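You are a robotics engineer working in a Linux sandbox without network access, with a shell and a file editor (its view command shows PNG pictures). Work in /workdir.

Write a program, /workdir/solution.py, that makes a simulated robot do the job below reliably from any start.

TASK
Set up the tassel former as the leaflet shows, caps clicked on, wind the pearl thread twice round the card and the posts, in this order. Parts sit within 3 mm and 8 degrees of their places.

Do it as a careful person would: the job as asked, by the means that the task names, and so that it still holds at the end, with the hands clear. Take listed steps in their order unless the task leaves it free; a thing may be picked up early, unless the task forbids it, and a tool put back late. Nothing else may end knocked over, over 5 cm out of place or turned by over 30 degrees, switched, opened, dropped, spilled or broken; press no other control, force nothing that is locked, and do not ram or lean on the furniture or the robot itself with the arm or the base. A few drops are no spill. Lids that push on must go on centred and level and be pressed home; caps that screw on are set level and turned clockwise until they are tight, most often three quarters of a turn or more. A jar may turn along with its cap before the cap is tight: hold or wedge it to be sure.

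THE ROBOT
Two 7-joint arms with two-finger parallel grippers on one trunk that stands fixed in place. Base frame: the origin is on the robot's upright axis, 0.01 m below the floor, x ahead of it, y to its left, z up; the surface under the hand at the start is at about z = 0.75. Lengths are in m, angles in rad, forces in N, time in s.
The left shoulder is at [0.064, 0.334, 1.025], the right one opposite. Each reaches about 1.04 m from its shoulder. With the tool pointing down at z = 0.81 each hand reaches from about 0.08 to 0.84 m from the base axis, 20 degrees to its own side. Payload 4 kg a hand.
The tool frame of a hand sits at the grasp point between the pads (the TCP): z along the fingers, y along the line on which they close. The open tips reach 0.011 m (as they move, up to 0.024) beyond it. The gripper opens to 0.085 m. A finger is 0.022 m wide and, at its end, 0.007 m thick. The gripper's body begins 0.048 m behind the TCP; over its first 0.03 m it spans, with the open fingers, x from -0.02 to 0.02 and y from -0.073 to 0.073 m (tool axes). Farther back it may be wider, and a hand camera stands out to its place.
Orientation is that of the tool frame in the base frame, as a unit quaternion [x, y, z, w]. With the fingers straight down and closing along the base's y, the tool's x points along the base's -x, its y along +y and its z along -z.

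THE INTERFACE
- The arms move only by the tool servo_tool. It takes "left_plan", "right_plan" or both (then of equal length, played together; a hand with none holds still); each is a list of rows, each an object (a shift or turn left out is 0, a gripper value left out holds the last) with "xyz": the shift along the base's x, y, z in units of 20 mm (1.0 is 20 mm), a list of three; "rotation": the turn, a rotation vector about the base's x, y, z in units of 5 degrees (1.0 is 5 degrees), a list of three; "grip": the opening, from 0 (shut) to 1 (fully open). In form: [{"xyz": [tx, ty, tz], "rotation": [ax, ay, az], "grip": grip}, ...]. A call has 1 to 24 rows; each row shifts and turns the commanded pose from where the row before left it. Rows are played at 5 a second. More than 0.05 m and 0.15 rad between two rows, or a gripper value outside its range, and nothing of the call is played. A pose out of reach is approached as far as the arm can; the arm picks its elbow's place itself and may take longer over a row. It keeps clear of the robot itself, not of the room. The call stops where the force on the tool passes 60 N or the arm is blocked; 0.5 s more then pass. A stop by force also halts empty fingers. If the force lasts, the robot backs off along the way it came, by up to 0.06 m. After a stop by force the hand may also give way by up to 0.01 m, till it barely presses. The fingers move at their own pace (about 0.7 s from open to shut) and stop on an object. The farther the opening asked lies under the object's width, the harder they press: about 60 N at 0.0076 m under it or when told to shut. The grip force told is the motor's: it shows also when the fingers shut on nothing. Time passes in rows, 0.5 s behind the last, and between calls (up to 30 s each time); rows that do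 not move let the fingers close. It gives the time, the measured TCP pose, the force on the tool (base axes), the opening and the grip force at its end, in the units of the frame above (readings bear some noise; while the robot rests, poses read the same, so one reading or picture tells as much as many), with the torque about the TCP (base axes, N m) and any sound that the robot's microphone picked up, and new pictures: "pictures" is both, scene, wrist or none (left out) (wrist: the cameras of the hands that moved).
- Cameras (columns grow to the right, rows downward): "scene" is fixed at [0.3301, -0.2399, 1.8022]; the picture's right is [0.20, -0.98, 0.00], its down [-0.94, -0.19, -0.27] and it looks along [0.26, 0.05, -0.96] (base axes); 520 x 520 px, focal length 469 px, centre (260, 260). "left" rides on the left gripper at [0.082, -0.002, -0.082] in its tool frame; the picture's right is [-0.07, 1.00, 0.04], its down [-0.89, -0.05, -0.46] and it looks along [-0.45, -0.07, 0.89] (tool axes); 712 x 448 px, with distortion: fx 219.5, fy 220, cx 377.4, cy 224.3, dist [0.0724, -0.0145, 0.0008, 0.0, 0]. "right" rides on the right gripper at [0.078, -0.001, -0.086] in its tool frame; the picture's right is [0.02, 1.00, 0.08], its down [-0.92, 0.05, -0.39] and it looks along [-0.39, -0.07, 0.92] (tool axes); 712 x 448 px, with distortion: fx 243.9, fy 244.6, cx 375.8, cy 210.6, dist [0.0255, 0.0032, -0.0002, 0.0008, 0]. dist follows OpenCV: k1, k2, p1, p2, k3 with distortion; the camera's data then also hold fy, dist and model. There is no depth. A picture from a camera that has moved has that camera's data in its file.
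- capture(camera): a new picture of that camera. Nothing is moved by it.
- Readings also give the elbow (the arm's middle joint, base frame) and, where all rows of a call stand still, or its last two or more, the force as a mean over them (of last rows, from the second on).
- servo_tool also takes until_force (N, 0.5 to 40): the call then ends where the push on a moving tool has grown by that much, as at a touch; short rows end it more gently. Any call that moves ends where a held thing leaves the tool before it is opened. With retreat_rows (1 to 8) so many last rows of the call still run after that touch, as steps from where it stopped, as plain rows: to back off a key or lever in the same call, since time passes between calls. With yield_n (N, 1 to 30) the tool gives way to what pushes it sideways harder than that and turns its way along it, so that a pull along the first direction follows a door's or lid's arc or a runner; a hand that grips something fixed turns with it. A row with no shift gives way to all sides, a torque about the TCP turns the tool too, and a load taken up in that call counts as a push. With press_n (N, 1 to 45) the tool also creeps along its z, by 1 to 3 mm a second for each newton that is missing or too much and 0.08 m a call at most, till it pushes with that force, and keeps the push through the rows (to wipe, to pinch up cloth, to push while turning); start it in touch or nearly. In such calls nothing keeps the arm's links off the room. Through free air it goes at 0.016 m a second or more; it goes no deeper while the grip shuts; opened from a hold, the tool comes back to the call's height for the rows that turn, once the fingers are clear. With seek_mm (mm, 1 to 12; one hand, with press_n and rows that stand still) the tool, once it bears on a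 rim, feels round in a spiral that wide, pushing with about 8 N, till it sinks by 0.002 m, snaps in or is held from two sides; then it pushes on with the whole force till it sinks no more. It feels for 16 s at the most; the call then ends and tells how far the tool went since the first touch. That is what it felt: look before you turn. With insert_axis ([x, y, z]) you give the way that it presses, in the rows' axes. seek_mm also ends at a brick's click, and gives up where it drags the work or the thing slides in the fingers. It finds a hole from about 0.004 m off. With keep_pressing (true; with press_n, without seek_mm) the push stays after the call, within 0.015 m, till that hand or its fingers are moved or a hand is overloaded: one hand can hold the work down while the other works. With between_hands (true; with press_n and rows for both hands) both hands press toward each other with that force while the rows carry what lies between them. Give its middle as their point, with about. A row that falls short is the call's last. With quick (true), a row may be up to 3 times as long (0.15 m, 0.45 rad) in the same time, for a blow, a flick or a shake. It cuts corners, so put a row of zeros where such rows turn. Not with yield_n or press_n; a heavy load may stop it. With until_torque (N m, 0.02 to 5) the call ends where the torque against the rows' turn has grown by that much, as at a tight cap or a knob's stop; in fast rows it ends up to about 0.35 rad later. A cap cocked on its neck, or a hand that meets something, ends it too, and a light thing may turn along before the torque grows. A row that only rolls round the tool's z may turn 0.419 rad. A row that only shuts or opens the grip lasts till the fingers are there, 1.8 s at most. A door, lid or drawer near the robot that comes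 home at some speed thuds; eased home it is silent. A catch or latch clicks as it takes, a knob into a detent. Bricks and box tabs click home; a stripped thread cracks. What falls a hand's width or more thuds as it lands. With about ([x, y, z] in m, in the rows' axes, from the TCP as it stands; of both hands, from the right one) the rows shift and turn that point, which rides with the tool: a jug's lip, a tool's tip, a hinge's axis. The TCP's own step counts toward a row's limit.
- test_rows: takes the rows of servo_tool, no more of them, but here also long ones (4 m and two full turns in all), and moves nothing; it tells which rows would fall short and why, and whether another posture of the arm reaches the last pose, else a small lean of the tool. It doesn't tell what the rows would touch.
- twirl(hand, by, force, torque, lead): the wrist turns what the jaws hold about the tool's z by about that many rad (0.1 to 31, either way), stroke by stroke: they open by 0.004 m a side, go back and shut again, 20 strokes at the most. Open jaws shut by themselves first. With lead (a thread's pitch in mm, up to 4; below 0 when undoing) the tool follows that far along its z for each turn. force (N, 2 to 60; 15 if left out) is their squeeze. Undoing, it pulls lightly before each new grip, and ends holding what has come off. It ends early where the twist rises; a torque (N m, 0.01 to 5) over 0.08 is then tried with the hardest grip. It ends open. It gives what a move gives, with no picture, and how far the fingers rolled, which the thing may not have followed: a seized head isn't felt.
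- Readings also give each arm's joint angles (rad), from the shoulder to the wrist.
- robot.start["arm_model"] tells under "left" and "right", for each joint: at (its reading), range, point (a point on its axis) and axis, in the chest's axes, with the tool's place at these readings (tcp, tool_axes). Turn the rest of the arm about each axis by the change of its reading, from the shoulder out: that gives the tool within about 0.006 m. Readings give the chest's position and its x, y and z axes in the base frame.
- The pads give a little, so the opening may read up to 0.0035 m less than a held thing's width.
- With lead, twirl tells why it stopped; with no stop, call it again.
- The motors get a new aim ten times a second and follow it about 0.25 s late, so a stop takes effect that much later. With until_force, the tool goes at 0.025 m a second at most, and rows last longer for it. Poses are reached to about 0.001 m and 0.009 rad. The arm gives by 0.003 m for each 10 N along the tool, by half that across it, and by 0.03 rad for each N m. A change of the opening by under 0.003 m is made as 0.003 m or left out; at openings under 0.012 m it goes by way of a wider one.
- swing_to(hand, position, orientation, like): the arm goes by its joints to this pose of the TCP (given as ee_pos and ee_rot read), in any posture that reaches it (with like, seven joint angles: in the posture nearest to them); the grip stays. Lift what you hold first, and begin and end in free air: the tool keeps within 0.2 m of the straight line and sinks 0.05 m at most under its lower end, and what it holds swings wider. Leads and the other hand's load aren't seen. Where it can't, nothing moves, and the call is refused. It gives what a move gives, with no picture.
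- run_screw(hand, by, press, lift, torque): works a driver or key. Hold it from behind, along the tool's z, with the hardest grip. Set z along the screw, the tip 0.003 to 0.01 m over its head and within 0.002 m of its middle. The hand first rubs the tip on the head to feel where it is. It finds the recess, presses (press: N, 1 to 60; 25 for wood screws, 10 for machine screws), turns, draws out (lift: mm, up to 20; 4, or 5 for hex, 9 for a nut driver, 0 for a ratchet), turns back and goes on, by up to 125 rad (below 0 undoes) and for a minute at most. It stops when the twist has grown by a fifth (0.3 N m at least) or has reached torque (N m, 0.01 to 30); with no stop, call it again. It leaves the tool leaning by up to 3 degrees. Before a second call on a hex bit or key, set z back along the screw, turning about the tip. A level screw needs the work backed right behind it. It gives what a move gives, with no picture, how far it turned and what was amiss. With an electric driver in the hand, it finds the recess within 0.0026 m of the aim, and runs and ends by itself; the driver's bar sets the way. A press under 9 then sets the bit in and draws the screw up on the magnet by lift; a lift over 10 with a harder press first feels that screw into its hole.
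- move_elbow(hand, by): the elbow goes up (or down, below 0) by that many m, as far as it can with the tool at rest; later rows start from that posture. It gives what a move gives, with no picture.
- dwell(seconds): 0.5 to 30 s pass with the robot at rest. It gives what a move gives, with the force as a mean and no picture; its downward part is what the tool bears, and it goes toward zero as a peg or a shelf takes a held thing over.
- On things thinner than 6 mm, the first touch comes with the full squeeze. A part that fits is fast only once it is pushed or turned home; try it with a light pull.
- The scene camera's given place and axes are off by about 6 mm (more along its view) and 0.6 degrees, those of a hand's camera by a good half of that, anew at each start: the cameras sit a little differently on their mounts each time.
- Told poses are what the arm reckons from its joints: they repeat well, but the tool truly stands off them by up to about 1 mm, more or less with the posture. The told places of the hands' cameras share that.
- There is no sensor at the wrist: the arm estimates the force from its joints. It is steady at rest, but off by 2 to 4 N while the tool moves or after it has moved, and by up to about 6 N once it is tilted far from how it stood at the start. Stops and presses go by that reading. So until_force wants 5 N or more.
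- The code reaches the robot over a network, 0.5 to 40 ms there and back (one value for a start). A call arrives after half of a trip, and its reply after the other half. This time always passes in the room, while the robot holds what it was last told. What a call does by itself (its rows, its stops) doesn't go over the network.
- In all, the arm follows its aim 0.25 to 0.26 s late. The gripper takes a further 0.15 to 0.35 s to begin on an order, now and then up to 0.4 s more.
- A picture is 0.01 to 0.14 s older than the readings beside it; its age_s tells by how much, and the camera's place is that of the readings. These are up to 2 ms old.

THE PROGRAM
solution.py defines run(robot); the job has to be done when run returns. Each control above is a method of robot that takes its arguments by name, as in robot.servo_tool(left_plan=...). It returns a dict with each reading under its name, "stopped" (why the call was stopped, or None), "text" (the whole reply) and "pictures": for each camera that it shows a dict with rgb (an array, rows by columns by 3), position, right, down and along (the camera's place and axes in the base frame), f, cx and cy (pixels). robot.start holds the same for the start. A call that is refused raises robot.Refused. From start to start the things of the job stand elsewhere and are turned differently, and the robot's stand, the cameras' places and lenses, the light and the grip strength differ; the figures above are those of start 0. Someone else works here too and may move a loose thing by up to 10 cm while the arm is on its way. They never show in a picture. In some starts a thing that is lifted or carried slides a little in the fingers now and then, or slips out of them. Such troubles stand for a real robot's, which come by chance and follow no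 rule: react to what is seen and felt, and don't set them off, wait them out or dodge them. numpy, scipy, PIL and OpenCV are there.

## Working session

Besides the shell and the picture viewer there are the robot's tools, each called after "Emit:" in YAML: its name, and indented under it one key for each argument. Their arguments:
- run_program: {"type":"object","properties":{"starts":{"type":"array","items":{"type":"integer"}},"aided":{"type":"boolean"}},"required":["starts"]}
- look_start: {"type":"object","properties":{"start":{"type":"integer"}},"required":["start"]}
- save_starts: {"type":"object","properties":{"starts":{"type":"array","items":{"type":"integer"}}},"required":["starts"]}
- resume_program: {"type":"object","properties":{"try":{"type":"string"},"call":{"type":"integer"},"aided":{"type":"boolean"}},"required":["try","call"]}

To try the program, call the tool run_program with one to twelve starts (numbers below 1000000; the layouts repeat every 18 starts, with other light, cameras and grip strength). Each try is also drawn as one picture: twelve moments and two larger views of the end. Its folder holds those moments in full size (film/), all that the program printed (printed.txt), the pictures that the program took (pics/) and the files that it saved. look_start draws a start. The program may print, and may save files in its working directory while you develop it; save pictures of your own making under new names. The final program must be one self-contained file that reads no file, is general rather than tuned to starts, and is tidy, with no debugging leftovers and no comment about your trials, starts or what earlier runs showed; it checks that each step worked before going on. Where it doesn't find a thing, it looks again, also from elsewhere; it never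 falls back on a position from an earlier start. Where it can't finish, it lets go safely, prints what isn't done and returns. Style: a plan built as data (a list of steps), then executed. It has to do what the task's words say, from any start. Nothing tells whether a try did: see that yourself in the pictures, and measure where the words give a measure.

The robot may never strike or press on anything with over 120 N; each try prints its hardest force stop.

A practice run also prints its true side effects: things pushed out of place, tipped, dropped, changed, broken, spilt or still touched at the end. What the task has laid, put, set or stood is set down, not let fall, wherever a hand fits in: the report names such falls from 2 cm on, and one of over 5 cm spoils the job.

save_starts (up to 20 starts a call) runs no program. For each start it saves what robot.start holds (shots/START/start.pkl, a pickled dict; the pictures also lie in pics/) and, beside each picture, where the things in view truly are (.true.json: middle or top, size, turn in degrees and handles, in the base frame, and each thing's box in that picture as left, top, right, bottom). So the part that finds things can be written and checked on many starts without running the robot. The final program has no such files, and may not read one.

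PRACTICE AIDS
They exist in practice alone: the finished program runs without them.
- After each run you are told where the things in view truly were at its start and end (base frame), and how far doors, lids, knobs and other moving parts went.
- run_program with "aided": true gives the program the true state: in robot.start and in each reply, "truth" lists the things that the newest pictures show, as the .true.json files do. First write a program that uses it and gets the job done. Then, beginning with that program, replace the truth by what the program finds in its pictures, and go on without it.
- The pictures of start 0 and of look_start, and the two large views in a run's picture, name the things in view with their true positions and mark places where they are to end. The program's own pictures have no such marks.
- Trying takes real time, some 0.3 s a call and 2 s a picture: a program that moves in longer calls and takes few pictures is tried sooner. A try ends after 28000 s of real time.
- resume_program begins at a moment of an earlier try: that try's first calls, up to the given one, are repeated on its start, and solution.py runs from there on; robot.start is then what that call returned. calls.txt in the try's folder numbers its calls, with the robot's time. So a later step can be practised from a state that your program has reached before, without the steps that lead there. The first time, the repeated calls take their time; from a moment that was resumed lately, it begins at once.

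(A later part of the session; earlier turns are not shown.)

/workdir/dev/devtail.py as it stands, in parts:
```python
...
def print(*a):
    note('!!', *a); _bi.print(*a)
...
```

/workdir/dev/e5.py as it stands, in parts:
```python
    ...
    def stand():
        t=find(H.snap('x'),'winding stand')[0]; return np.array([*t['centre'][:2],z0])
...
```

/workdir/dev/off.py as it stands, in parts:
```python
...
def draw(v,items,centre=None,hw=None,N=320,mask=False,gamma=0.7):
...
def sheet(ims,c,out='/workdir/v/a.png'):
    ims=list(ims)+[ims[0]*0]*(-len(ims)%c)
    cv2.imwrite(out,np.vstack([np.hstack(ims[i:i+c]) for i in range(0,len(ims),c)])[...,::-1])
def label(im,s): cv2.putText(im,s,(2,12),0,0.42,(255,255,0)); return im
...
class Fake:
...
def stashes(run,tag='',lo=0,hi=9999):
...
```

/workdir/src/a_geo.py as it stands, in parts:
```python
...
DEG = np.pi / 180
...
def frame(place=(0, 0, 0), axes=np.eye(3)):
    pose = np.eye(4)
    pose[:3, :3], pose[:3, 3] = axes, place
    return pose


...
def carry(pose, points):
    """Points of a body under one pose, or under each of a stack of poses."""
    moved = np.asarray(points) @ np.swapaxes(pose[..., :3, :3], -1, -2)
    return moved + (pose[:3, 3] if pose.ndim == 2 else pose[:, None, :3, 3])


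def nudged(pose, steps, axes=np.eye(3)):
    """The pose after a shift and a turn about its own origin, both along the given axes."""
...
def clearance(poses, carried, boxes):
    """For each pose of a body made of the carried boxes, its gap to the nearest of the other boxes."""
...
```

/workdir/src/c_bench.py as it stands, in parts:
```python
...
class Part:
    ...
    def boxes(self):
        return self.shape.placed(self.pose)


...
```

Emit:
run_program:
  starts: [36,27,41,100,101,102,103,104]
  aided: true

```text
start 36: the program ran to its end; ended at 649 s after 262 calls; force stops 0; side effects: none; picture: runs/015_start36/film.png
truly, at the start (base frame, m): grooved post middle [0.647, -0.35, 0.815], turned 81.0 degrees; post collar middle [0.522, -0.25, 0.764], turned 148.0 degrees; grooved post middle [0.676, -0.425, 0.815], turned 94.0 degrees; post collar middle [0.496, -0.068, 0.764], turned -169.0 degrees; laminate former card middle [0.606, -0.401, 0.796], turned -86.0 degrees; red post cap middle [0.508, -0.388, 0.767], turned 145.0 degrees; red post cap middle [0.648, -0.517, 0.758], turned 19.0 degrees; pearl thread middle [0.758, 0.2, 0.753]; card top [0.619, -0.221, 0.831], turned 92.0 degrees; pink kurti middle [0.605, -0.777, 0.781], its own corners (two of the hem, then the upper outer ends) [[0.605, -0.697, 0.751], [0.609, -0.77, 0.751], [0.504, -0.82, 0.751], [0.685, -0.726, 0.751]], the middle of its top edge [0.578, -0.859, 0.755], 20% lying open
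truly, at the end (base frame, m): grooved post middle [0.621, -0.276, 0.83], turned 92.0 degrees; post collar middle [0.621, -0.276, 0.798], turned 92.0 degrees; grooved post middle [0.619, -0.221, 0.83], turned 92.0 degrees; post collar middle [0.619, -0.221, 0.798], turned 92.0 degrees; laminate former card middle [0.73, -0.181, 0.756], turned 168.0 degrees; red post cap middle [0.508, -0.388, 0.767], turned 145.0 degrees; red post cap middle [0.648, -0.517, 0.758], turned 19.0 degrees; pearl thread middle [0.758, 0.2, 0.753]; card top [0.619, -0.221, 0.831], turned 92.0 degrees; winding stand middle [0.62, -0.248, 0.776], turned -88.0 degrees; maroon winding board middle [0.598, -0.245, 0.763], turned -86.0 degrees; teal end bead middle [0.759, 0.327, 0.759], turned 110.0 degrees; pink kurti middle [0.605, -0.777, 0.781], its own corners (two of the hem, then the upper outer ends) [[0.605, -0.697, 0.751], [0.609, -0.77, 0.751], [0.504, -0.82, 0.751], [0.685, -0.726, 0.751]], the middle of its top edge [0.578, -0.859, 0.755], 20% lying open; former leaflet middle [0.853, -0.283, 0.882], turned -93.0 degrees
card in the grooves: the card slipped out of the fingers
card in the grooves: the fingers cannot get at the card
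card in the grooves: the fingers cannot get at the card
card in the grooves: the fingers cannot get at the card
card in the grooves: the fingers cannot get at the card
card in the grooves: the fingers cannot get at the card
Not done: card in the grooves; cap clicked on the right post; cap clicked on the left post; thread wound twice round

start 27: the program ran to its end; ended at 802 s after 392 calls; force stops 0; side effects: none; picture: runs/015_start27/film.png
truly, at the start (base frame, m): grooved post middle [0.699, -0.367, 0.803], turned 92.0 degrees; post collar middle [0.573, 0.049, 0.74], turned 78.0 degrees; grooved post middle [0.701, -0.431, 0.803], turned 92.0 degrees; post collar middle [0.493, -0.194, 0.746], turned 8.0 degrees; laminate former card middle [0.628, -0.401, 0.783], turned -88.0 degrees; red post cap middle [0.561, -0.488, 0.743], turned 156.0 degrees; red post cap middle [0.498, -0.331, 0.743], turned -2.0 degrees; pearl thread middle [0.682, 0.109, 0.739]; card top [0.614, -0.216, 0.82], turned 102.0 degrees; teal end bead middle [0.533, 0.159, 0.742], turned 145.0 degrees
truly, at the end (base frame, m): grooved post middle [0.748, -0.364, 0.775], turned 92.0 degrees; post collar middle [0.573, 0.049, 0.74], turned 78.0 degrees; grooved post middle [0.75, -0.428, 0.777], turned 93.0 degrees; post collar middle [0.491, -0.193, 0.745], turned 4.0 degrees; laminate former card middle [0.628, -0.401, 0.783], turned -88.0 degrees; red post cap middle [0.561, -0.488, 0.743], turned 156.0 degrees; red post cap middle [0.498, -0.331, 0.743], turned -2.0 degrees; pearl thread middle [0.682, 0.109, 0.739]; card top [0.614, -0.215, 0.82], turned 102.0 degrees; teal end bead middle [0.533, 0.159, 0.742], turned 145.0 degrees; winding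 stand middle [0.62, -0.243, 0.762], turned -78.0 degrees; maroon winding board middle [0.626, -0.236, 0.748], turned -88.0 degrees; pink kurti middle [0.661, -0.769, 0.766], its own corners (two of the hem, then the upper outer ends) [[0.654, -0.69, 0.736], [0.664, -0.762, 0.735], [0.564, -0.821, 0.735], [0.736, -0.712, 0.735]], the middle of its top edge [0.64, -0.853, 0.739], 20% lying open
right post in its socket: the post does not go into its place
right post in its socket: the post does not go into its place
right post in its socket: the post is not where it was
right post in its socket: the post is not where it was
right post in its socket: the post is not where it was
right post in its socket: the post is not where it was
Not done: right post in its socket; left post in its socket; collar on the right post; collar on the left post; card in the grooves; cap clicked on the right post; cap clicked on the left post; thread wound twice round

start 41: the program ran to its end; ended at 1025 s after 436 calls; force stops 0; side effects: none; picture: runs/015_start41/film.png
truly, at the start (base frame, m): grooved post middle [0.721, -0.301, 0.814], turned 102.0 degrees; post collar middle [0.572, 0.047, 0.759], turned 112.0 degrees; grooved post middle [0.685, -0.402, 0.814], turned 84.0 degrees; post collar middle [0.586, -0.015, 0.761], turned -67.0 degrees; laminate former card middle [0.642, -0.354, 0.794], turned -97.0 degrees; red post cap middle [0.528, -0.463, 0.754], turned 84.0 degrees; red post cap middle [0.546, -0.073, 0.754], turned 60.0 degrees; pearl thread middle [0.913, 0.178, 0.748]; card top [0.688, -0.172, 0.831], turned 73.0 degrees; winding stand middle [0.679, -0.2, 0.772], turned -107.0 degrees; maroon winding board middle [0.665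, -0.191, 0.759], turned -97.0 degrees; pink kurti middle [0.622, -0.723, 0.777], its own corners (two of the hem, then the upper outer ends) [[0.627, -0.643, 0.746], [0.627, -0.716, 0.746], [0.519, -0.76, 0.746], [0.705, -0.677, 0.746]], the middle of its top edge [0.59, -0.803, 0.75], 20% lying open
truly, at the end (base frame, m): grooved post middle [0.667, -0.228, 0.83], turned 72.0 degrees; post collar middle [0.686, -0.173, 0.796], turned 72.0 degrees; grooved post middle [0.686, -0.173, 0.83], turned 72.0 degrees; post collar middle [0.668, -0.228, 0.796], turned -108.0 degrees; laminate former card middle [0.676, -0.201, 0.841], turned -110.0 degrees; red post cap middle [0.666, -0.227, 0.89], turned 135.0 degrees; red post cap middle [0.686, -0.174, 0.89], turned 163.0 degrees; pearl thread middle [0.753, -0.11, 0.78]; card top [0.686, -0.173, 0.831], turned 72.0 degrees; teal end bead middle [0.571, -0.245, 0.762], turned 167.0 degrees; pink kurti middle [0.622, -0.723, 0.777], its own corners (two of the hem, then the upper outer ends) [[0.627, -0.643, 0.746], [0.627, -0.716, 0.746], [0.519, -0.76, 0.746], [0.705, -0.677, 0.746]], the middle of its top edge [0.59, -0.803, 0.75], 20% lying open; winding stand middle [0.677, -0.2, 0.772], turned -108.0 degrees; maroon winding board middle [0.662, -0.191, 0.759], turned -97.0 degrees
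card in the grooves: the fingers did not get the card properly
cap clicked on the left post: the cap slipped out of the fingers
cap clicked on the left post: the cap slipped out of the fingers
cap clicked on the left post: the fingers did not get the cap properly
cap clicked on the left post: the fingers did not get the cap properly
The former is set up and the thread is wound twice round it.

start 100: the program ran to its end; ended at 876 s after 390 calls; force stops 0; side effects: none; picture: runs/015_start100/film.png
truly, at the start (base frame, m): grooved post middle [0.674, -0.28, 0.818], turned 87.0 degrees; post collar middle [0.514, -0.087, 0.765], turned 91.0 degrees; grooved post middle [0.651, -0.337, 0.818], turned 85.0 degrees; post collar middle [0.532, -0.202, 0.765], turned 154.0 degrees; laminate former card middle [0.601, -0.309, 0.798], turned -93.0 degrees; red post cap middle [0.493, -0.262, 0.768], turned 125.0 degrees; red post cap middle [0.516, -0.411, 0.758], turned -171.0 degrees; pearl thread middle [0.733, 0.293, 0.755]; card top [0.624, -0.099, 0.835], turned 73.0 degrees; winding stand middle [0.615, -0.127, 0.777], turned -107.0 degrees; brass bush middle [0.745, 0.063, 1.407], turned -93.0 degrees; brass bush middle [0.742, 0.008, 1.407], turned -93.0 degrees; pink kurti middle [0.603, -0.678, 0.781], its own corners (two of the hem, then the upper outer ends) [[0.603, -0.599, 0.751], [0.607, -0.672, 0.751], [0.502, -0.722, 0.75], [0.683, -0.628, 0.75]], the middle of its top edge [0.575, -0.761, 0.754], 20% lying open; black spacer middle [0.748, 0.123, 1.412], turned -93.0 degrees; maroon winding board middle [0.613, -0.145, 0.763], turned -93.0 degrees; brass bush middle [0.739, -0.047, 1.407], turned -93.0 degrees
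truly, at the end (base frame, m): grooved post middle [0.624, -0.101, 0.834], turned 73.0 degrees; post collar middle [0.606, -0.154, 0.8], turned 73.0 degrees; grooved post middle [0.606, -0.152, 0.834], turned 73.0 degrees; post collar middle [0.624, -0.099, 0.8], turned 73.0 degrees; laminate former card middle [0.63, -0.135, 0.813], turned -112.0 degrees; red post cap middle [0.604, -0.15, 0.894], turned 169.0 degrees; red post cap middle [0.624, -0.103, 0.894], turned -92.0 degrees; pearl thread middle [0.644, -0.02, 0.794]; card top [0.624, -0.099, 0.835], turned 73.0 degrees; pink kurti middle [0.603, -0.678, 0.781], its own corners (two of the hem, then the upper outer ends) [[0.603, -0.599, 0.751], [0.607, -0.672, 0.751], [0.502, -0.722, 0.75], [0.683, -0.628, 0.75]], the middle of its top edge [0.575, -0.761, 0.754], 20% lying open; teal end bead middle [0.523, -0.182, 0.766], turned -35.0 degrees; maroon winding board middle [0.613, -0.145, 0.763], turned -93.0 degrees; winding stand middle [0.615, -0.127, 0.777], turned -107.0 degrees; reel holder middle [0.811, 0.197, 0.772], turned -107.0 degrees
The former is set up and the thread is wound twice round it.

start 101: the program ran to its end; ended at 700 s after 310 calls; force stops 0; side effects: none; picture: runs/015_start101/film.png
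truly, at the start (base frame, m): grooved post middle [0.754, -0.217, 0.799], turned 95.0 degrees; post collar middle [0.595, 0.004, 0.748], turned -7.0 degrees; grooved post middle [0.751, -0.302, 0.799], turned 89.0 degrees; post collar middle [0.55, -0.101, 0.738], turned 159.0 degrees; laminate former card middle [0.682, -0.27, 0.78], turned -91.0 degrees; red post cap middle [0.599, -0.303, 0.751], turned 81.0 degrees; red post cap middle [0.711, -0.4, 0.741], turned 48.0 degrees; pearl thread middle [0.745, 0.311, 0.738]; card top [0.701, -0.078, 0.816], turned 103.0 degrees; maroon winding board middle [0.689, -0.111, 0.746], turned -91.0 degrees; winding stand middle [0.708, -0.105, 0.759], turned -77.0 degrees; pink kurti middle [0.695, -0.644, 0.764], its own corners (two of the hem, then the upper outer ends) [[0.693, -0.565, 0.734], [0.699, -0.637, 0.734], [0.596, -0.691, 0.734], [0.773, -0.591, 0.734]], the middle of its top edge [0.67, -0.728, 0.738], 20% lying open
truly, at the end (base frame, m): grooved post middle [0.711, -0.136, 0.839], turned 102.0 degrees; post collar middle [0.71, -0.149, 0.781], turned -75.0 degrees; grooved post middle [0.702, -0.076, 0.815], turned 103.0 degrees; post collar middle [0.702, -0.077, 0.782], turned 103.0 degrees; laminate former card middle [0.707, -0.11, 0.832], turned -81.0 degrees; red post cap middle [0.713, -0.122, 0.895], turned 113.0 degrees; red post cap middle [0.702, -0.074, 0.873], turned 126.0 degrees; pearl thread middle [0.732, 0.005, 0.773]; card top [0.701, -0.078, 0.816], turned 103.0 degrees; pink kurti middle [0.695, -0.644, 0.764], its own corners (two of the hem, then the upper outer ends) [[0.693, -0.565, 0.734], [0.699, -0.637, 0.734], [0.596, -0.691, 0.734], [0.773, -0.591, 0.734]], the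 middle of its top edge [0.67, -0.728, 0.738], 20% lying open; teal end bead middle [0.689, -0.19, 0.75], turned -172.0 degrees
The former is set up and the thread is wound twice round it.

start 102: the program ran to its end; ended at 861 s after 388 calls; force stops 0; side effects: none; picture: runs/015_start102/film.png
truly, at the start (base frame, m): grooved post middle [0.767, -0.305, 0.806], turned 84.0 degrees; post collar middle [0.663, 0.121, 0.743], turned -15.0 degrees; grooved post middle [0.761, -0.368, 0.806], turned 84.0 degrees; post collar middle [0.621, -0.155, 0.753], turned -46.0 degrees; laminate former card middle [0.692, -0.329, 0.786], turned -96.0 degrees; red post cap middle [0.751, -0.425, 0.746], turned 146.0 degrees; red post cap middle [0.629, -0.328, 0.756], turned -111.0 degrees; pearl thread middle [0.927, 0.275, 0.74]; winding stand middle [0.716, -0.187, 0.764], turned -94.0 degrees; maroon winding board middle [0.713, -0.166, 0.751], turned -96.0 degrees; pink kurti middle [0.677, -0.698, 0.769], its own corners (two of the hem, then the upper outer ends) [[0.68, -0.619, 0.738], [0.681, -0.691, 0.738], [0.574, -0.737, 0.738], [0.759, -0.651, 0.738]], the middle of its top edge [0.645, -0.779, 0.742], 20% lying open
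truly, at the end (base frame, m): grooved post middle [0.712, -0.216, 0.822], turned 85.0 degrees; post collar middle [0.718, -0.158, 0.788], turned -95.0 degrees; grooved post middle [0.718, -0.159, 0.822], turned 85.0 degrees; post collar middle [0.713, -0.216, 0.788], turned -95.0 degrees; laminate former card middle [0.715, -0.188, 0.833], turned -96.0 degrees; red post cap middle [0.718, -0.159, 0.882], turned 155.0 degrees; red post cap middle [0.711, -0.216, 0.882], turned -48.0 degrees; pearl thread middle [0.789, -0.077, 0.773]; card top [0.718, -0.158, 0.823], turned 85.0 degrees; teal end bead middle [0.657, -0.27, 0.754], turned -150.0 degrees; pink kurti middle [0.677, -0.698, 0.769], its own corners (two of the hem, then the upper outer ends) [[0.68, -0.619, 0.738], [0.681, -0.691, 0.738], [0.574, -0.737, 0.738], [0.759, -0.651, 0.738]], the middle of its top edge [0.645, -0.779, 0.742], 20% lying open; winding stand middle [0.716, -0.187, 0.764], turned -95.0 degrees
The former is set up and the thread is wound twice round it.

start 103: the program ran to its end; ended at 925 s after 422 calls; force stops 0; side effects: none; picture: runs/015_start103/film.png
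truly, at the start (base frame, m): grooved post middle [0.76, -0.289, 0.816], turned 92.0 degrees; post collar middle [0.549, -0.053, 0.758], turned 48.0 degrees; grooved post middle [0.738, -0.36, 0.816], turned 93.0 degrees; post collar middle [0.59, -0.201, 0.762], turned 51.0 degrees; laminate former card middle [0.689, -0.324, 0.796], turned -88.0 degrees; red post cap middle [0.663, -0.268, 0.765], turned -108.0 degrees; red post cap middle [0.562, -0.308, 0.756], turned -57.0 degrees; pearl thread middle [0.813, 0.227, 0.751]; card top [0.672, -0.117, 0.833], turned 99.0 degrees; winding stand middle [0.677, -0.146, 0.774], turned -81.0 degrees; maroon winding board middle [0.688, -0.16, 0.76], turned -88.0 degrees
truly, at the end (base frame, m): grooved post middle [0.672, -0.118, 0.831], turned 99.0 degrees; post collar middle [0.672, -0.118, 0.798], turned 99.0 degrees; grooved post middle [0.681, -0.174, 0.831], turned 99.0 degrees; post collar middle [0.681, -0.175, 0.798], turned 99.0 degrees; laminate former card middle [0.676, -0.146, 0.842], turned -81.0 degrees; red post cap middle [0.681, -0.174, 0.891], turned -115.0 degrees; red post cap middle [0.672, -0.118, 0.891], turned -143.0 degrees; pearl thread middle [0.735, -0.054, 0.78]; card top [0.672, -0.117, 0.833], turned 99.0 degrees; teal end bead middle [0.622, -0.244, 0.764], turned -85.0 degrees; pink kurti middle [0.724, -0.692, 0.779], its own corners (two of the hem, then the upper outer ends) [[0.717, -0.613, 0.748], [0.727, -0.685, 0.748], [0.627, -0.744, 0.748], [0.799, -0.635, 0.748]], the middle of its top edge [0.703, -0.777, 0.752], 20% lying open; winding stand middle [0.677, -0.146, 0.774], turned -81.0 degrees; maroon winding board middle [0.687, -0.16, 0.76], turned -88.0 degrees
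collar on the left post: the right arm did not get where it should
card in the grooves: the fingers did not get the card properly
thread wound twice round: the right arm has no posture for its way
The former is set up and the thread is wound twice round it.

start 104: the program ran to its end; ended at 762 s after 311 calls; force stops 0; side effects: none; picture: runs/015_start104/film.png
truly, at the start (base frame, m): grooved post middle [0.681, -0.345, 0.809], turned 92.0 degrees; post collar middle [0.565, -0.015, 0.758], turned -175.0 degrees; grooved post middle [0.694, -0.412, 0.809], turned 84.0 degrees; post collar middle [0.581, 0.072, 0.748], turned -63.0 degrees; laminate former card middle [0.628, -0.374, 0.79], turned -96.0 degrees; red post cap middle [0.531, -0.463, 0.751], turned 135.0 degrees; red post cap middle [0.509, -0.153, 0.751], turned 146.0 degrees; pearl thread middle [0.786, 0.216, 0.748]; card top [0.668, -0.176, 0.826], turned 90.0 degrees; maroon winding board middle [0.649, -0.216, 0.756], turned -96.0 degrees; winding stand middle [0.668, -0.204, 0.769], turned -90.0 degrees
truly, at the end (base frame, m): grooved post middle [0.668, -0.231, 0.824], turned 90.0 degrees; post collar middle [0.668, -0.176, 0.792], turned 89.0 degrees; grooved post middle [0.668, -0.178, 0.824], turned 90.0 degrees; post collar middle [0.668, -0.232, 0.792], turned -90.0 degrees; laminate former card middle [0.665, -0.206, 0.804], turned -26.0 degrees; red post cap middle [0.668, -0.229, 0.882], turned -145.0 degrees; red post cap middle [0.667, -0.18, 0.882], turned 90.0 degrees; pearl thread middle [0.736, -0.096, 0.784]; card top [0.668, -0.176, 0.826], turned 90.0 degrees; teal end bead middle [0.629, -0.279, 0.76], turned 61.0 degrees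; pink kurti middle [0.61, -0.749, 0.774], its own corners (two of the hem, then the upper outer ends) [[0.614, -0.669, 0.744], [0.614, -0.742, 0.744], [0.507, -0.787, 0.744], [0.692, -0.702, 0.744]], the middle of its top edge [0.578, -0.829, 0.747], 20% lying open; maroon winding board middle [0.649, -0.216, 0.756], turned -96.0 degrees; winding stand middle [0.668, -0.204, 0.769], turned -90.0 degrees
card in the grooves: the card slipped out of the fingers
The former is set up and the thread is wound twice round it.
```

```bash
cd /workdir/runs; sed -n '1,32p' 015_start27/log.txt | cut -c1-150; echo; grep -h "stand <" 015*/log.txt;  grep -h "inspect card\|press" 015*/log.txt | cut -c1-100 | uniq | head -40
```

```text
#0 == find the things
#23 stand <0.1 0.5 -0.9 y0 t0/0> scale 0.98 [0.83 -1.50 -8.0]
#23 survey post [0.76 0.77 0.62 0.56 0.12] <-0.2 0.9 0.3 y-1 t0/0>
#23 survey post [0.76 0.62 0.12 0.12 -0.00] <-0.0 0.8 -0.3 y-1 t0/0>
#23 survey cap [0.99 0.98 0.95 0.86] <-0.2 0.5 -0.3 y-0 t2/0>
#23 survey cap [0.98 0.86] <0.5 0.5 -0.4 y-0 t2/0>
#23 survey collar [0.87 0.78 0.51 0.20 0.13] <0.6 0.8 -0.6 y1 t1/0>
#23 survey collar [0.68 0.51 0.20 0.13 0.12] <0.3 0.6 -0.9 y-0 t17/17>
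#36 survey bead [0.85 0.67] <0.2 0.4 0.1 y0 t90/0>
#37 == right post in its socket
#41 inspect post [0.93] <0.0 0.6 -0.0 y-1 t0/0>
#41  plan True right 0.02 [1.50 30.0 0.07] 30.0 31.7 0
#43  over <-0.0 0.6 17.0 y-0 t0/0> [0.12]
#45  gap 17.6 17.7 [-0.32 -0.92 -0.11]
#49 watch [-0.09 0.16 0.27] [-47.9 50.2 0.06] 0.53
#50  register <0.4 0.6 -0.9 y0 t0/0> [0.63 0.82]
#50  held [-0.47 0.07 1.90] [0.08 -1.25 -0.17] <1.3 -0.1 14.2 y1 t1/0> [0.37 0.59]
#52  lower [0 0] 6 left 15.3 entry 19.6 [0.22 0.29] [-0.60 0.30 -0.50]
#56  register <0.6 0.7 -0.9 y0 t0/0> [0.63 0.81]
#56  held [-2.5 0.23 3.6] [0.18 0.00 0.24] <0.5 0.1 10.6 y0 t0/1> [0.41 0.62]
#59  register <0.2 1.1 -0.9 y0 t0/0> [0.63 0.80]
#59  held [-1.45 -0.07 2.1] [-0.17 0.31 0.08] <0.3 0.5 7.9 y0 t0/1> [0.43 0.64]
#61  lower [0 0] 6 left 8.4 entry 19.6 [-0.01 0.09] [0.30 1.00 -1.10]
#62  lower [0 0] 10 left 8.4 entry 19.6 [0.39 0.09] [0.70 1.30 -1.50]
#63  lower [0 0] 15 left 8.3 entry 19.6 [0.19 -0.51] [1.70 0.10 -1.30]
#66  lower [0 1.10] 6 left 8.3 entry 19.6 [0.02 -0.08] [1.10 0.80 0.00]
#67  lower [0 1.10] 10 left 8.2 entry 19.6 [0.92 -0.38] [1.30 -0.20 -0.50]
#68  lower [0 1.10] 15 left 8.4 entry 19.6 [-0.28 0.42] [0.10 0.20 0.00]
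#71  lower [0 -1.10] 6 left 8.2 entry 19.6 [0.86 -0.13] [-1.60 1.10 1.00]
#72  lower [0 -1.10] 10 left 8.1 entry 19.6 [0.36 0.07] [-0.50 1.60 -1.80]
#73  lower [0 -1.10] 15 left 8.0 entry 19.6 [0.06 0.37] [-2.2 2.0 -0.60]
#76  lower [1.30 0] 6 left 8.2 entry 19.6 [1.12 0.32] [-0.20 1.40 -1.20]

#23 stand <0.3 0.5 -0.9 y-0 t0/0> scale 0.98 [0.07 -0.85 -9.3]
#22 stand <-1.2 0.3 -0.9 y0 t0/0> scale 0.95 [3.2 -2.4 5.4]
#22 stand <0.4 1.8 -2.3 y-0 t0/0> scale 0.98 [-1.99 1.26 3.9]
#22 stand <0.5 -0.6 -0.9 y0 t0/0> scale 0.98 [-0.66 -3.9 -0.45]
#23 stand <-0.2 0.1 -1.1 y-0 t0/0> scale 0.94 [-3.9 -2.1 2.4]
#23 stand <0.1 0.5 -0.9 y0 t0/0> scale 0.98 [0.83 -1.50 -8.0]
#22 stand <-0.4 0.0 -1.5 y-0 t0/0> scale 0.93 [0.34 -1.68 -3.0]
#23 stand <2.9 1.5 -0.7 y-0 t0/0> scale 0.99 [4.1 1.69 -3.5]
#155 inspect card [0.56] <-0.3 0.2 -1.1 y0 t3/3>
#217  press True [2.5 1.44 -0.15] [-2.6 -3.3 29.3] None
#252  press False [0.64 0.62 0.41] [-0.40 -3.6 29.1] None
#255  press False [2.0 1.22 0.81] [-1.50 -4.3 27.8] None
#280  press False [1.88 0.77 1.02] [0.00 -5.4 28.9] None
#283  press False [1.78 1.47 1.12] [-3.3 -3.6 29.8] None
#307  press False [1.29 0.71 0.72] [-1.80 -3.7 29.4] None
#310  press False [2.1 2.3 1.12] [-2.7 -3.8 30.1] None
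#334  press False [1.18 1.07 1.17] [-1.00 -3.3 28.3] None
#337  press True [1.88 -0.23 0.37] [-2.7 -3.3 30.7] None
#154 inspect card [0.67] <-0.2 0.9 -0.9 y-0 t2/2>
#215  press True [2.7 0.59 0.32] [-2.4 -0.40 26.9] None
#248  press True [2.3 1.18 0.62] [-1.30 -0.60 25.9] None
#158 inspect card [0.56] <-2.8 1.7 -1.7 y0 t2/2>
#212  press False [2.8 0.07 1.51] [-2.5 -0.10 26.1] None
#215  press False [2.9 -0.03 1.41] [-3.8 -0.40 28.6] None
#241  press False [2.3 0.54 1.94] [-2.1 -0.10 27.9] None
#244  press False [2.2 0.34 2.2] [-2.4 -1.50 30.9] None
#269  press False [3.0 0.13 2.1] [-1.80 -0.40 27.6] None
#272  press False [2.7 -0.27 1.81] [-1.70 1.60 29.4] None
#296  press True [1.51 0.53 1.53] [-1.60 2.1 28.0] None
#326  press True [0.95 -0.03 1.52] [-1.40 1.10 26.6] None
#233 inspect card [0.62] <0.2 -0.4 -0.8 y-0 t2/3>
#253 inspect card [0.57] <-2.8 -0.7 -0.7 y-0 t2/2>
#299  press True [2.6 2.1 0.05] [-1.90 0.50 23.2] None
#334  press True [2.5 2.2 -0.04] [-1.10 -2.2 25.5] None
#147 inspect card [0.67] <0.3 0.7 -1.3 y-0 t2/2>
#205  press True [1.68 0.40 0.13] [0.20 -2.2 29.7] None
#260  press True [1.64 1.00 0.54] [-2.1 -1.00 28.7] None
#154 inspect card [0.44] <0.3 0.4 -1.0 y0 t1/2>
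#194 inspect card [0.85] <-1.0 0.3 -1.3 y-0 t93/93>
#209 inspect card [0.85] <-0.9 0.3 -1.4 y-0 t93/93>
#224 inspect card [0.85] <-0.9 0.4 -1.6 y-0 t93/93>
#239 inspect card [0.84] <-0.9 0.5 -1.3 y-0 t93/93>
#254 inspect card [0.84] <-1.0 0.5 -1.6 y-0 t93/93>
#142 inspect card [0.58] <3.6 0.2 0.1 y0 t1/3>
#160 inspect card [0.48] <0.8 0.9 -0.6 y1 t2/4>
#211  press True [1.61 1.41 0.63] [0.30 1.30 28.1] None
#374  press True [1.12 0.77 0.47] [-1.50 -1.30 30.7] None
```

```bash
cd /workdir/runs; for s in 100 104; do echo == $s; sed -n '/== card/,/== cap/p' 015_start$s/log.txt | cut -c1-150; done; echo == 101;  sed -n '/== cap clicked on the left/,$p' 015_start101/log.txt | cut -c1-150
```

```text
== 100
#148 == card in the grooves
#155 inspect card [0.56] <-0.3 0.2 -1.1 y0 t3/3>
#155  plan True right 0.94 [87.4 25.0 2.6] 25.2 16.0 0
#158  over <-0.3 0.3 16.6 y1 t3/3> [0.25]
#160  gap 2.0 1.95 [-0.63 0.12 -0.63]
#164 watch [-0.18 0.03 0.31] [-26.7 50.1 -0.41] 0.86
#165  register <-0.0 0.4 -1.0 y-0 t0/0> [0.65 0.63]
#165  held [-0.91 -0.49 8.7] [-0.31 5.4 -0.05] <-3.8 1.1 7.4 y4 t5/7> [-0.08 0.49]
#168  register <0.2 0.4 -1.0 y-0 t0/0> [0.67 0.63]
#168  held [0.61 0.29 1.39] [-0.19 2.00 0.23] <-3.2 0.8 6.4 y2 t2/5> [-0.07 0.52]
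#171  register <0.4 0.0 -1.0 y-0 t0/0> [0.70 0.63]
#171  held [-0.30 0.24 0.22] [-0.09 0.13 0.06] <-2.8 1.4 5.6 y3 t0/4> [-0.12 0.56]
#173  lower [0 0] 6 left 82.6 entry 78.1 [0.57 0.16] [-0.40 -2.0 -1.70]
#177  register <0.3 0.3 -1.0 y-0 t0/0> [0.68 0.63]
#177  held [-4.3 0.33 6.7] [0.11 -3.5 -0.11] <-6.8 2.5 -1.9 y4 t4/12> [-0.19 0.46]
#180  register <0.2 -0.1 -1.0 y-0 t0/0> [0.65 0.64]
#180  held [-0.15 -0.19 -0.97] [-0.24 0.45 0.24] <-6.8 2.2 -1.1 y3 t1/11> [-0.22 0.39]
#182  lower [0 0] 6 left -0.93 entry 78.1 [1.11 -1.05] [2.3 -2.7 0.30]
#193  register <0.5 0.5 -1.1 y0 t0/0> [0.70 0.73]
#193  SEATED card <-12.4 7.3 33.5 y1 t3/11> [1.13 -0.21 2.7] [0.16]
#193  gap [0.00 0.00]
#193 == cap clicked on the right post
== 104
#141 == card in the grooves
#147 inspect card [0.67] <0.3 0.7 -1.3 y-0 t2/2>
#147  plan True right 0.90 [84.0 25.0 2.1] 24.4 15.9 0
#150  over <0.4 0.3 15.5 y0 t2/2> [0.18]
#152  gap 2.2 1.89 [0.47 0.25 -0.48]
#154    heard/stop None stopped in row 15 (right hand): the held thing left the tool
#154 !! card in the grooves: the card slipped out of the fingers
#161  register <-0.1 0.1 -1.3 y-0 t0/0> [0.62 0.63]
#161  SEATED card <2.0 10.2 30.7 y-79 t3/14> [0.10 2.1 1.05] [0.02]
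#161  gap [0.05 0.00]
#161 == cap clicked on the right post
== 101
#224 == cap clicked on the left post
#231 inspect cap [1.09 0.97 0.90 0.93 0.96] <-0.5 1.1 -1.5 y0 t3/0>
#231  plan True right 1.09 [9.4 20.0 -0.76] 17.2 36.7 0
#233  over <-0.4 1.6 -0.7 y0 t3/0> [0.92]
#235  gap 22.3 22.7 [-0.15 1.16 -0.42]
#240 watch [-0.18 0.03 0.21] [4.0 67.9 0.20] 0.33
#241  register <-1.1 1.1 -0.9 y0 t0/0> [0.52 0.65]
#241  held [1.14 -0.55 -0.81] [-0.16 -0.66 -0.09] <-1.1 1.1 0.6 y0 t1/3> [0.92 0.26]
#243  lower [0 0] 6 left 3.6 entry 8.5 [0.47 0.19] [-0.80 -0.70 2.9]
#248    heard/stop snap None
#248  press True [2.3 1.18 0.62] [-1.30 -0.60 25.9] None
#257  register <-0.8 0.1 -1.0 y0 t0/0> [0.65 0.68]
#257  SEATED cap <0.5 0.4 -2.3 y-0 t0/0> [0.81 -0.15 -0.05] [1.10]
#257 == thread wound twice round
#262 inspect bead [1.01] <-0.9 0.1 -0.6 y-0 t95/0>
#262  plan False left 1.80 [-45.5 20.0 0.00] 20.0 31.0 0
#264  over <-0.7 0.3 -0.6 y-0 t95/0> [0.81]
#266  gap 18.0 17.0 [-0.47 0.69 0.44]
#277 inspect bead [1.07] <-0.6 0.2 -1.2 y0 t94/0>
#277  plan True right 1.41 [-29.5 20.0 0.00] 20.0 31.0 0
#279  over <-0.7 0.0 -1.2 y0 t94/0> [0.90]
#281  gap 17.5 17.0 [0.04 0.24 -0.09]
#284  register <-0.4 0.9 -0.9 y-0 t0/0> [0.61]
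#285  wind 40.4 17.5 [-0.30 -0.30 0.00]
#286  wind -45.7 17.5 [-2.8 -1.80 0.90]
#287  wind -122.5 17.5 [-1.60 -1.70 -0.60]
#288  wind -239.5 17.5 [-2.1 -1.10 0.10]
#289  wind -316.1 17.5 [-2.4 0.10 -0.30]
#290  wind -402.4 17.5 [0.40 -1.00 -0.90]
#291  wind -478.5 17.5 [-2.5 -2.3 -0.10]
#292  wind -595.5 17.5 [-1.10 -1.20 0.60]
#293  wind -672.8 17.5 [-1.70 -1.30 1.60]
#294  wind -759.1 17.5 [-1.70 -1.00 1.00]
#295  wind -811.9 17.5 [-3.5 -1.20 0.40]
#295  lay 1.16 [-0.04 -0.09 0.01] [-27.0 20.0 0.00]
#303 inspect bead [1.03] <-0.6 1.2 -0.6 y0 t96/6>
#309  WOUND -835.7 2 {-1: [2, 2, 2, 2, 2, 2, 2, 2, 2, 2], 1: [2, 2, 2, 2, 2, 2, 2, 2, 2, 3]}
#309 == hands clear
#310 !! The former is set up and the thread is wound twice round it.
#310 END clock 700.5 cpu 116.4 wall 1200.8
```

```bash
cd /workdir/dev; python3 - <<'EOF'
from off import *
fk=Fake('015_101'); R=fk.R
for n in range(284,len(R)):
    name,kw,r=R[n]; t=[(np.round(t['centre'],3).tolist(),t['tilt']) for t in r.get('truth') or [] if t['name']=='grooved post'] if r['pictures'] else ''
    print(n,name,len(kw.get('right_plan',[])),r.get('right_ee_pos'),r.get('right_finger_gap'),r.get('right_ft_force'),r.get('heard'),str(r.get('stopped'))[:20],t)
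ims=[]
for run,tag in (('015_101','wound'),('015_100','seated card'),('015_104','seated card')):
  for s,job,V,part in stashes(run,tag):
    for v in V: ims.append(label(draw(v,[],carry(job.bench.stand,[0,0,.07]),0.1,330),run))
sheet(ims,4)
EOF
```

```text
284 capture 0 None None None None None [([0.714, -0.132, 0.815], 0), ([0.701, -0.078, 0.815], 0)]
285 servo_tool 12 [0.7805, -0.086, 0.8709] 0.0175 [-0.3, -0.3, 0.0] None None 
286 servo_tool 12 [0.7459, -0.2035, 0.872] 0.0175 [-2.8, -1.8, 0.9] None None 
287 servo_tool 12 [0.6667, -0.1181, 0.8722] 0.0175 [-1.6, -1.7, -0.6] None None 
288 servo_tool 12 [0.6907, -0.0003, 0.8703] 0.0175 [-2.1, -1.1, 0.1] None None 
289 servo_tool 12 [0.7794, -0.0797, 0.8727] 0.0175 [-2.4, 0.1, -0.3] None None 
290 servo_tool 12 [0.7511, -0.2015, 0.8715] 0.0175 [0.4, -1.0, -0.9] None None 
291 servo_tool 12 [0.669, -0.1241, 0.8715] 0.0175 [-2.5, -2.3, -0.1] None None 
292 servo_tool 12 [0.6845, -0.0017, 0.871] 0.0175 [-1.1, -1.2, 0.6] None None 
293 servo_tool 12 [0.7773, -0.0735, 0.8725] 0.0175 [-1.7, -1.3, 1.6] None None 
294 servo_tool 12 [0.7583, -0.2009, 0.8717] 0.0175 [-1.7, -1.0, 1.0] None None 
295 servo_tool 5 [0.7101, -0.2095, 0.8715] 0.0175 [-3.5, -1.2, 0.4] None None 
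296 servo_tool 15 [0.6872, -0.198, 0.8024] 0.0175 [-1.6, -0.1, 1.4] None None 
297 servo_tool 12 [0.6889, -0.1987, 0.7716] 0.0175 [-2.1, -0.1, 1.1] None stopped in row 12 (r 
298 servo_tool 1 [0.689, -0.1991, 0.7715] 0.0245 [-1.3, -1.7, 0.3] None None 
299 servo_tool 5 [0.6879, -0.1978, 0.8322] 0.0247 [-2.3, 0.0, 0.0] None None 
300 servo_tool 19 [0.5826, -0.128, 0.8084] 0.0852 [0.7, -1.1, 0.9] None None 
301 capture 0 None None None None None [([0.711, -0.136, 0.839], 15), ([0.702, -0.076, 0.815], 2)]
302 servo_tool 16 [0.6217, -0.3103, 0.8099] 0.0852 [-1.4, -0.1, 0.1] None None 
303 capture 0 None None None None None [([0.711, -0.136, 0.839], 15), ([0.702, -0.076, 0.815], 2)]
304 servo_tool 17 [0.5738, -0.0859, 0.8342] 0.0852 [-0.5, 1.1, -0.8] None None 
305 capture 0 None None None None None [([0.711, -0.136, 0.839], 15), ([0.702, -0.076, 0.815], 2)]
306 servo_tool 8 [0.6149, -0.2054, 0.8355] 0.0852 [-1.4, -1.7, 0.7] None None 
307 capture 0 None None None None None [([0.711, -0.136, 0.839], 15), ([0.702, -0.076, 0.815], 2)]
308 servo_tool 19 [0.7319, -0.2022, 0.9172] 0.0852 [-1.2, -1.1, -0.3] None None 
309 capture 0 None None None None None [([0.711, -0.136, 0.839], 15), ([0.702, -0.076, 0.815], 2)]
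310 servo_tool 18 [0.4707, -0.46, 0.991] 0.0852 [-0.4, -0.7, 1.3] None None 
```

View /workdir/v/a.png

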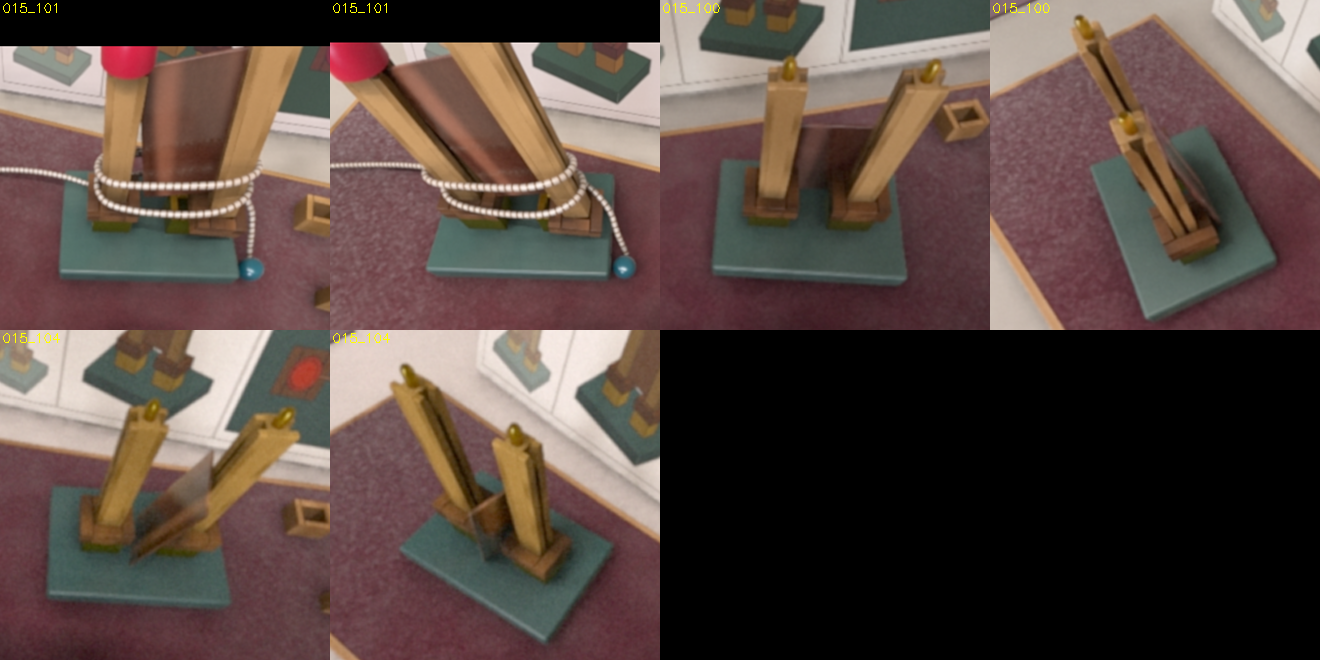

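```bash
cd /workdir/dev; python3 - <<'EOF'
from off import *
fk=Fake('015_101'); R=fk.R
for s,job,V,part in stashes('015_101','inspect bead',300):
    b=job.bench; arm=job.right; boxes=[x for p in b.parts if p.seat is not None for x in p.boxes]
    for n in range(295,301):
        r=R[n-1][2]; T=frame(r['right_ee_pos'],Rotation.from_quat(r['right_ee_rot']).as_matrix()); g=r['right_finger_gap']; o=[]
        for row in R[n][1]['right_plan']:
            T=nudged(T,np.r_[np.array(row.get('xyz',[0]*3))*.02,np.array(row.get('rotation',[0]*3))*5*DEG]); g=row.get('grip',g/.085)*.085
            o.append('%d:%.0f'%((T[2,3]-b.stand[2,3])*1000,clearance(T[None],arm.boxes(g),boxes)[0]*1000))
        print(n,g,*o)
EOF
cd ../runs; grep -B8 -A3 '!! [ct]' 015_start103/log.txt | cut -c1-140; sed -n '/== cap clicked on the left/,/== thread/p' 015_start41/log.txt | grep -v "register\|watch\|SEATED" | cut -c1-140
```

```text
295 0.0175 130:23 130:23 130:23 130:24 130:24
296 0.0175 130:23 130:23 129:21 127:20 125:19 122:17 120:16 118:15 115:14 115:14 104:12 93:8 82:4 71:1 60:1
297 0.0175 56:1 51:1 46:1 41:1 36:3 35:4 34:5 33:5 31:5 30:4 29:4 27:4
298 0.0245 30:2
299 0.0245 37:2 43:-1 50:-1 70:-1 90:4
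300 0.085 107:-6 124:0 141:3 158:8 175:23 175:23 175:30 175:39 175:49 175:61 175:84 175:100 175:100 157:100 139:100 121:100 104:100 86:87 68:71
#126 watch [-0.17 0.06 0.19] [-10.6 73.8 0.21] 0.95
#127  register <0.6 0.0 -0.8 y0 t0/0> [0.25 0.61]
#127  held [0.78 0.25 0.69] [-0.15 -0.37 0.15] <0.9 -0.7 -0.6 y-1 t0/1> [0.83 0.41]
#129  lower [0 0] 6 left 84.7 entry 89.9 [0.07 -0.13] [0.50 -0.20 -1.30]
#130  lower [0 0] 10 left 84.5 entry 89.9 [0.97 -0.43] [0.90 -0.20 -2.2]
#131  lower [0 0] 15 left 83.5 entry 89.9 [0.27 0.57] [-0.30 0.70 -1.90]
#135  register <0.7 0.1 -0.7 y0 t0/0> [0.29 0.62]
#135  held [0.43 -0.03 -1.39] [-0.01 -0.63 -0.23] <0.9 -1.5 -0.4 y0 t1/3> [0.78 0.40]
#137 !! collar on the left post: the right arm did not get where it should
#143  lower [0 0] 6 left 23.7 entry 18.0 [0.94 2.7] [0.40 0.90 4.0]
#146  lower [0 1.10] 6 left 23.0 entry 18.0 [-0.09 0.51] [-0.20 2.0 0.80]
#149  lower [0 -1.10] 6 left 22.9 entry 18.0 [-0.64 1.28] [0.20 2.7 0.90]
--
#219  lower [0 0] 6 left -0.02 entry 89.9 [0.39 -0.13] [-1.30 -1.70 2.8]
#227  register <0.5 -0.3 -0.5 y0 t0/0> [0.74 0.73]
#227  SEATED collar <0.2 -0.1 -0.1 y0 t1/0> [0.51 -0.55 0.30] [0.45]
#227 == card in the grooves
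#233 inspect card [0.62] <0.2 -0.4 -0.8 y-0 t2/3>
#233  plan True right 1.07 [91.6 25.0 2.3] 25.1 16.0 0
#236  over <0.5 -0.3 17.2 y1 t2/3> [0.23]
#238  gap 0.00 1.95 [0.37 -0.43 0.56]
#239 !! card in the grooves: the fingers did not get the card properly
#246  register <0.5 -0.3 -0.5 y1 t0/0> [0.69 0.67]
#246  SEATED card <-9.1 175.0 43.8 y7 t0/2> [0.49 -2.7 -2.8] [0.16]
#246  gap [0.57 0.52]
--
#374  wind -315.6 17.6 [0.50 0.10 -2.2]
#376  wind -401.7 17.6 [2.2 -0.20 -2.3]
#378  wind -477.9 17.6 [2.3 0.50 -2.8]
#380  wind -594.7 17.6 [0.00 -1.10 -2.5]
#382  wind -672.4 17.6 [0.40 0.10 -2.4]
#384  wind -758.3 17.6 [0.00 0.10 -1.40]
#385  wind -811.5 17.6 [1.10 0.30 -2.0]
#385  lay 1.40 [-0.06 -0.09 0.01] [48.9 35.0 -0.00]
#391 !! thread wound twice round: the right arm has no posture for its way
#399 inspect bead [1.07] <0.2 -0.7 -0.0 y0 t90/0>
#399  plan True right 1.07 [78.7 20.0 0.00] 20.0 31.6 0
#401  over <0.3 -0.7 0.3 y0 t90/0> [0.96]
#219 == cap clicked on the left post
#226 inspect cap [0.89 0.83 0.76 0.77 0.74] <1.4 2.2 -1.8 y0 t6/0>
#226  plan True right 1.50 [-3.6 35.0 -5.4] 31.9 37.7 0
#228  over <0.6 2.3 -0.3 y0 t6/0> [0.82]
#230  gap 23.1 23.7 [0.34 1.11 0.06]
#232    heard/stop thud stopped in row 8 (right hand): the held thing left the tool;
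#232 !! cap clicked on the left post: the cap slipped out of the fingers
#242 hunt cap [0.69 0.61 0.50 0.63 0.60 0.49] <3.3 1.7 -1.4 y0 t91/90>
#249 inspect cap [0.65 0.77 0.58 0.55 0.53] <1.7 2.1 -1.8 y0 t91/90>
#249  plan False right 4.0 [0.40 -25.0 0.00] 66.5 37.7 0
#251  over <2.2 1.6 -0.4 y0 t91/90> [0.71]
#253  gap 24.0 23.7 [0.17 0.00 -0.20]
#256    heard/stop None stopped in row 19 (right hand): the held thing left the tool
#256 !! cap clicked on the left post: the cap slipped out of the fingers
#270 hunt cap [1.22 1.19 1.06 1.14 1.04 0.97] <4.0 0.9 -2.5 y-0 t179/161>
#278 inspect cap [0.90 0.93 1.09 1.23 1.21] <1.4 1.2 -0.4 y-0 t158/161>
#278  plan False left 4.4 [-8.5 60.0 -0.00] -7.7 37.7 0
#282  over <0.7 0.3 -0.2 y-0 t158/161> [1.19]
#284  gap 23.7 23.7 [-0.36 -0.59 0.45]
#301 inspect cap [0.69 0.72 0.53 0.58 0.59] <3.4 0.6 -1.5 y0 t1/84>
#301  plan True right 0.83 [66.6 15.0 -0.81] 15.8 37.7 0
#303  over <3.6 -0.2 -1.5 y0 t1/84> [0.58]
#305  gap 20.1 23.7 [-0.28 -0.57 -0.20]
#306 !! cap clicked on the left post: the fingers did not get the cap properly
#319 inspect cap [0.68 0.71 0.52 0.57 0.59] <3.2 0.7 -2.0 y0 t2/84>
#319  plan True right 0.89 [49.1 15.0 -1.73] 16.7 37.7 0
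#321  over <3.3 0.3 -2.0 y0 t2/84> [0.57]
#323  gap 20.1 23.7 [0.44 -0.32 -0.39]
#324 !! cap clicked on the left post: the fingers did not get the cap properly
#337 inspect cap [0.74 0.79 0.60 0.62 0.63] <2.1 1.3 -2.2 y0 t83/84>
#337  plan False left 3.9 [-27.9 55.0 -0.00] -28.4 37.7 0
#340  over <2.6 1.0 -0.6 y0 t83/84> [0.39]
#342  gap 22.8 23.7 [-0.22 0.46 0.78]
#357 inspect cap [0.89 0.83 0.75 0.76 0.76] <1.4 2.1 -1.8 y0 t1/0>
#357  plan True right 0.95 [-1.87 15.0 -0.48] 15.8 37.7 0
#359  over <1.4 2.3 -0.5 y0 t1/0> [0.74]
#361  gap 23.7 23.7 [-0.09 -0.38 0.15]
#367  held [-0.36 -0.40 1.02] [0.05 -0.39 0.33] <0.8 0.7 -1.8 y0 t1/1> [0.70 0.30]
#369  lower [0 0] 6 left 0.30 entry 8.9 [0.45 -0.17] [-0.70 0.20 6.3]
#374    heard/stop snap None
#374  press True [1.12 0.77 0.47] [-1.50 -1.30 30.7] None
#381 == thread wound twice round
```

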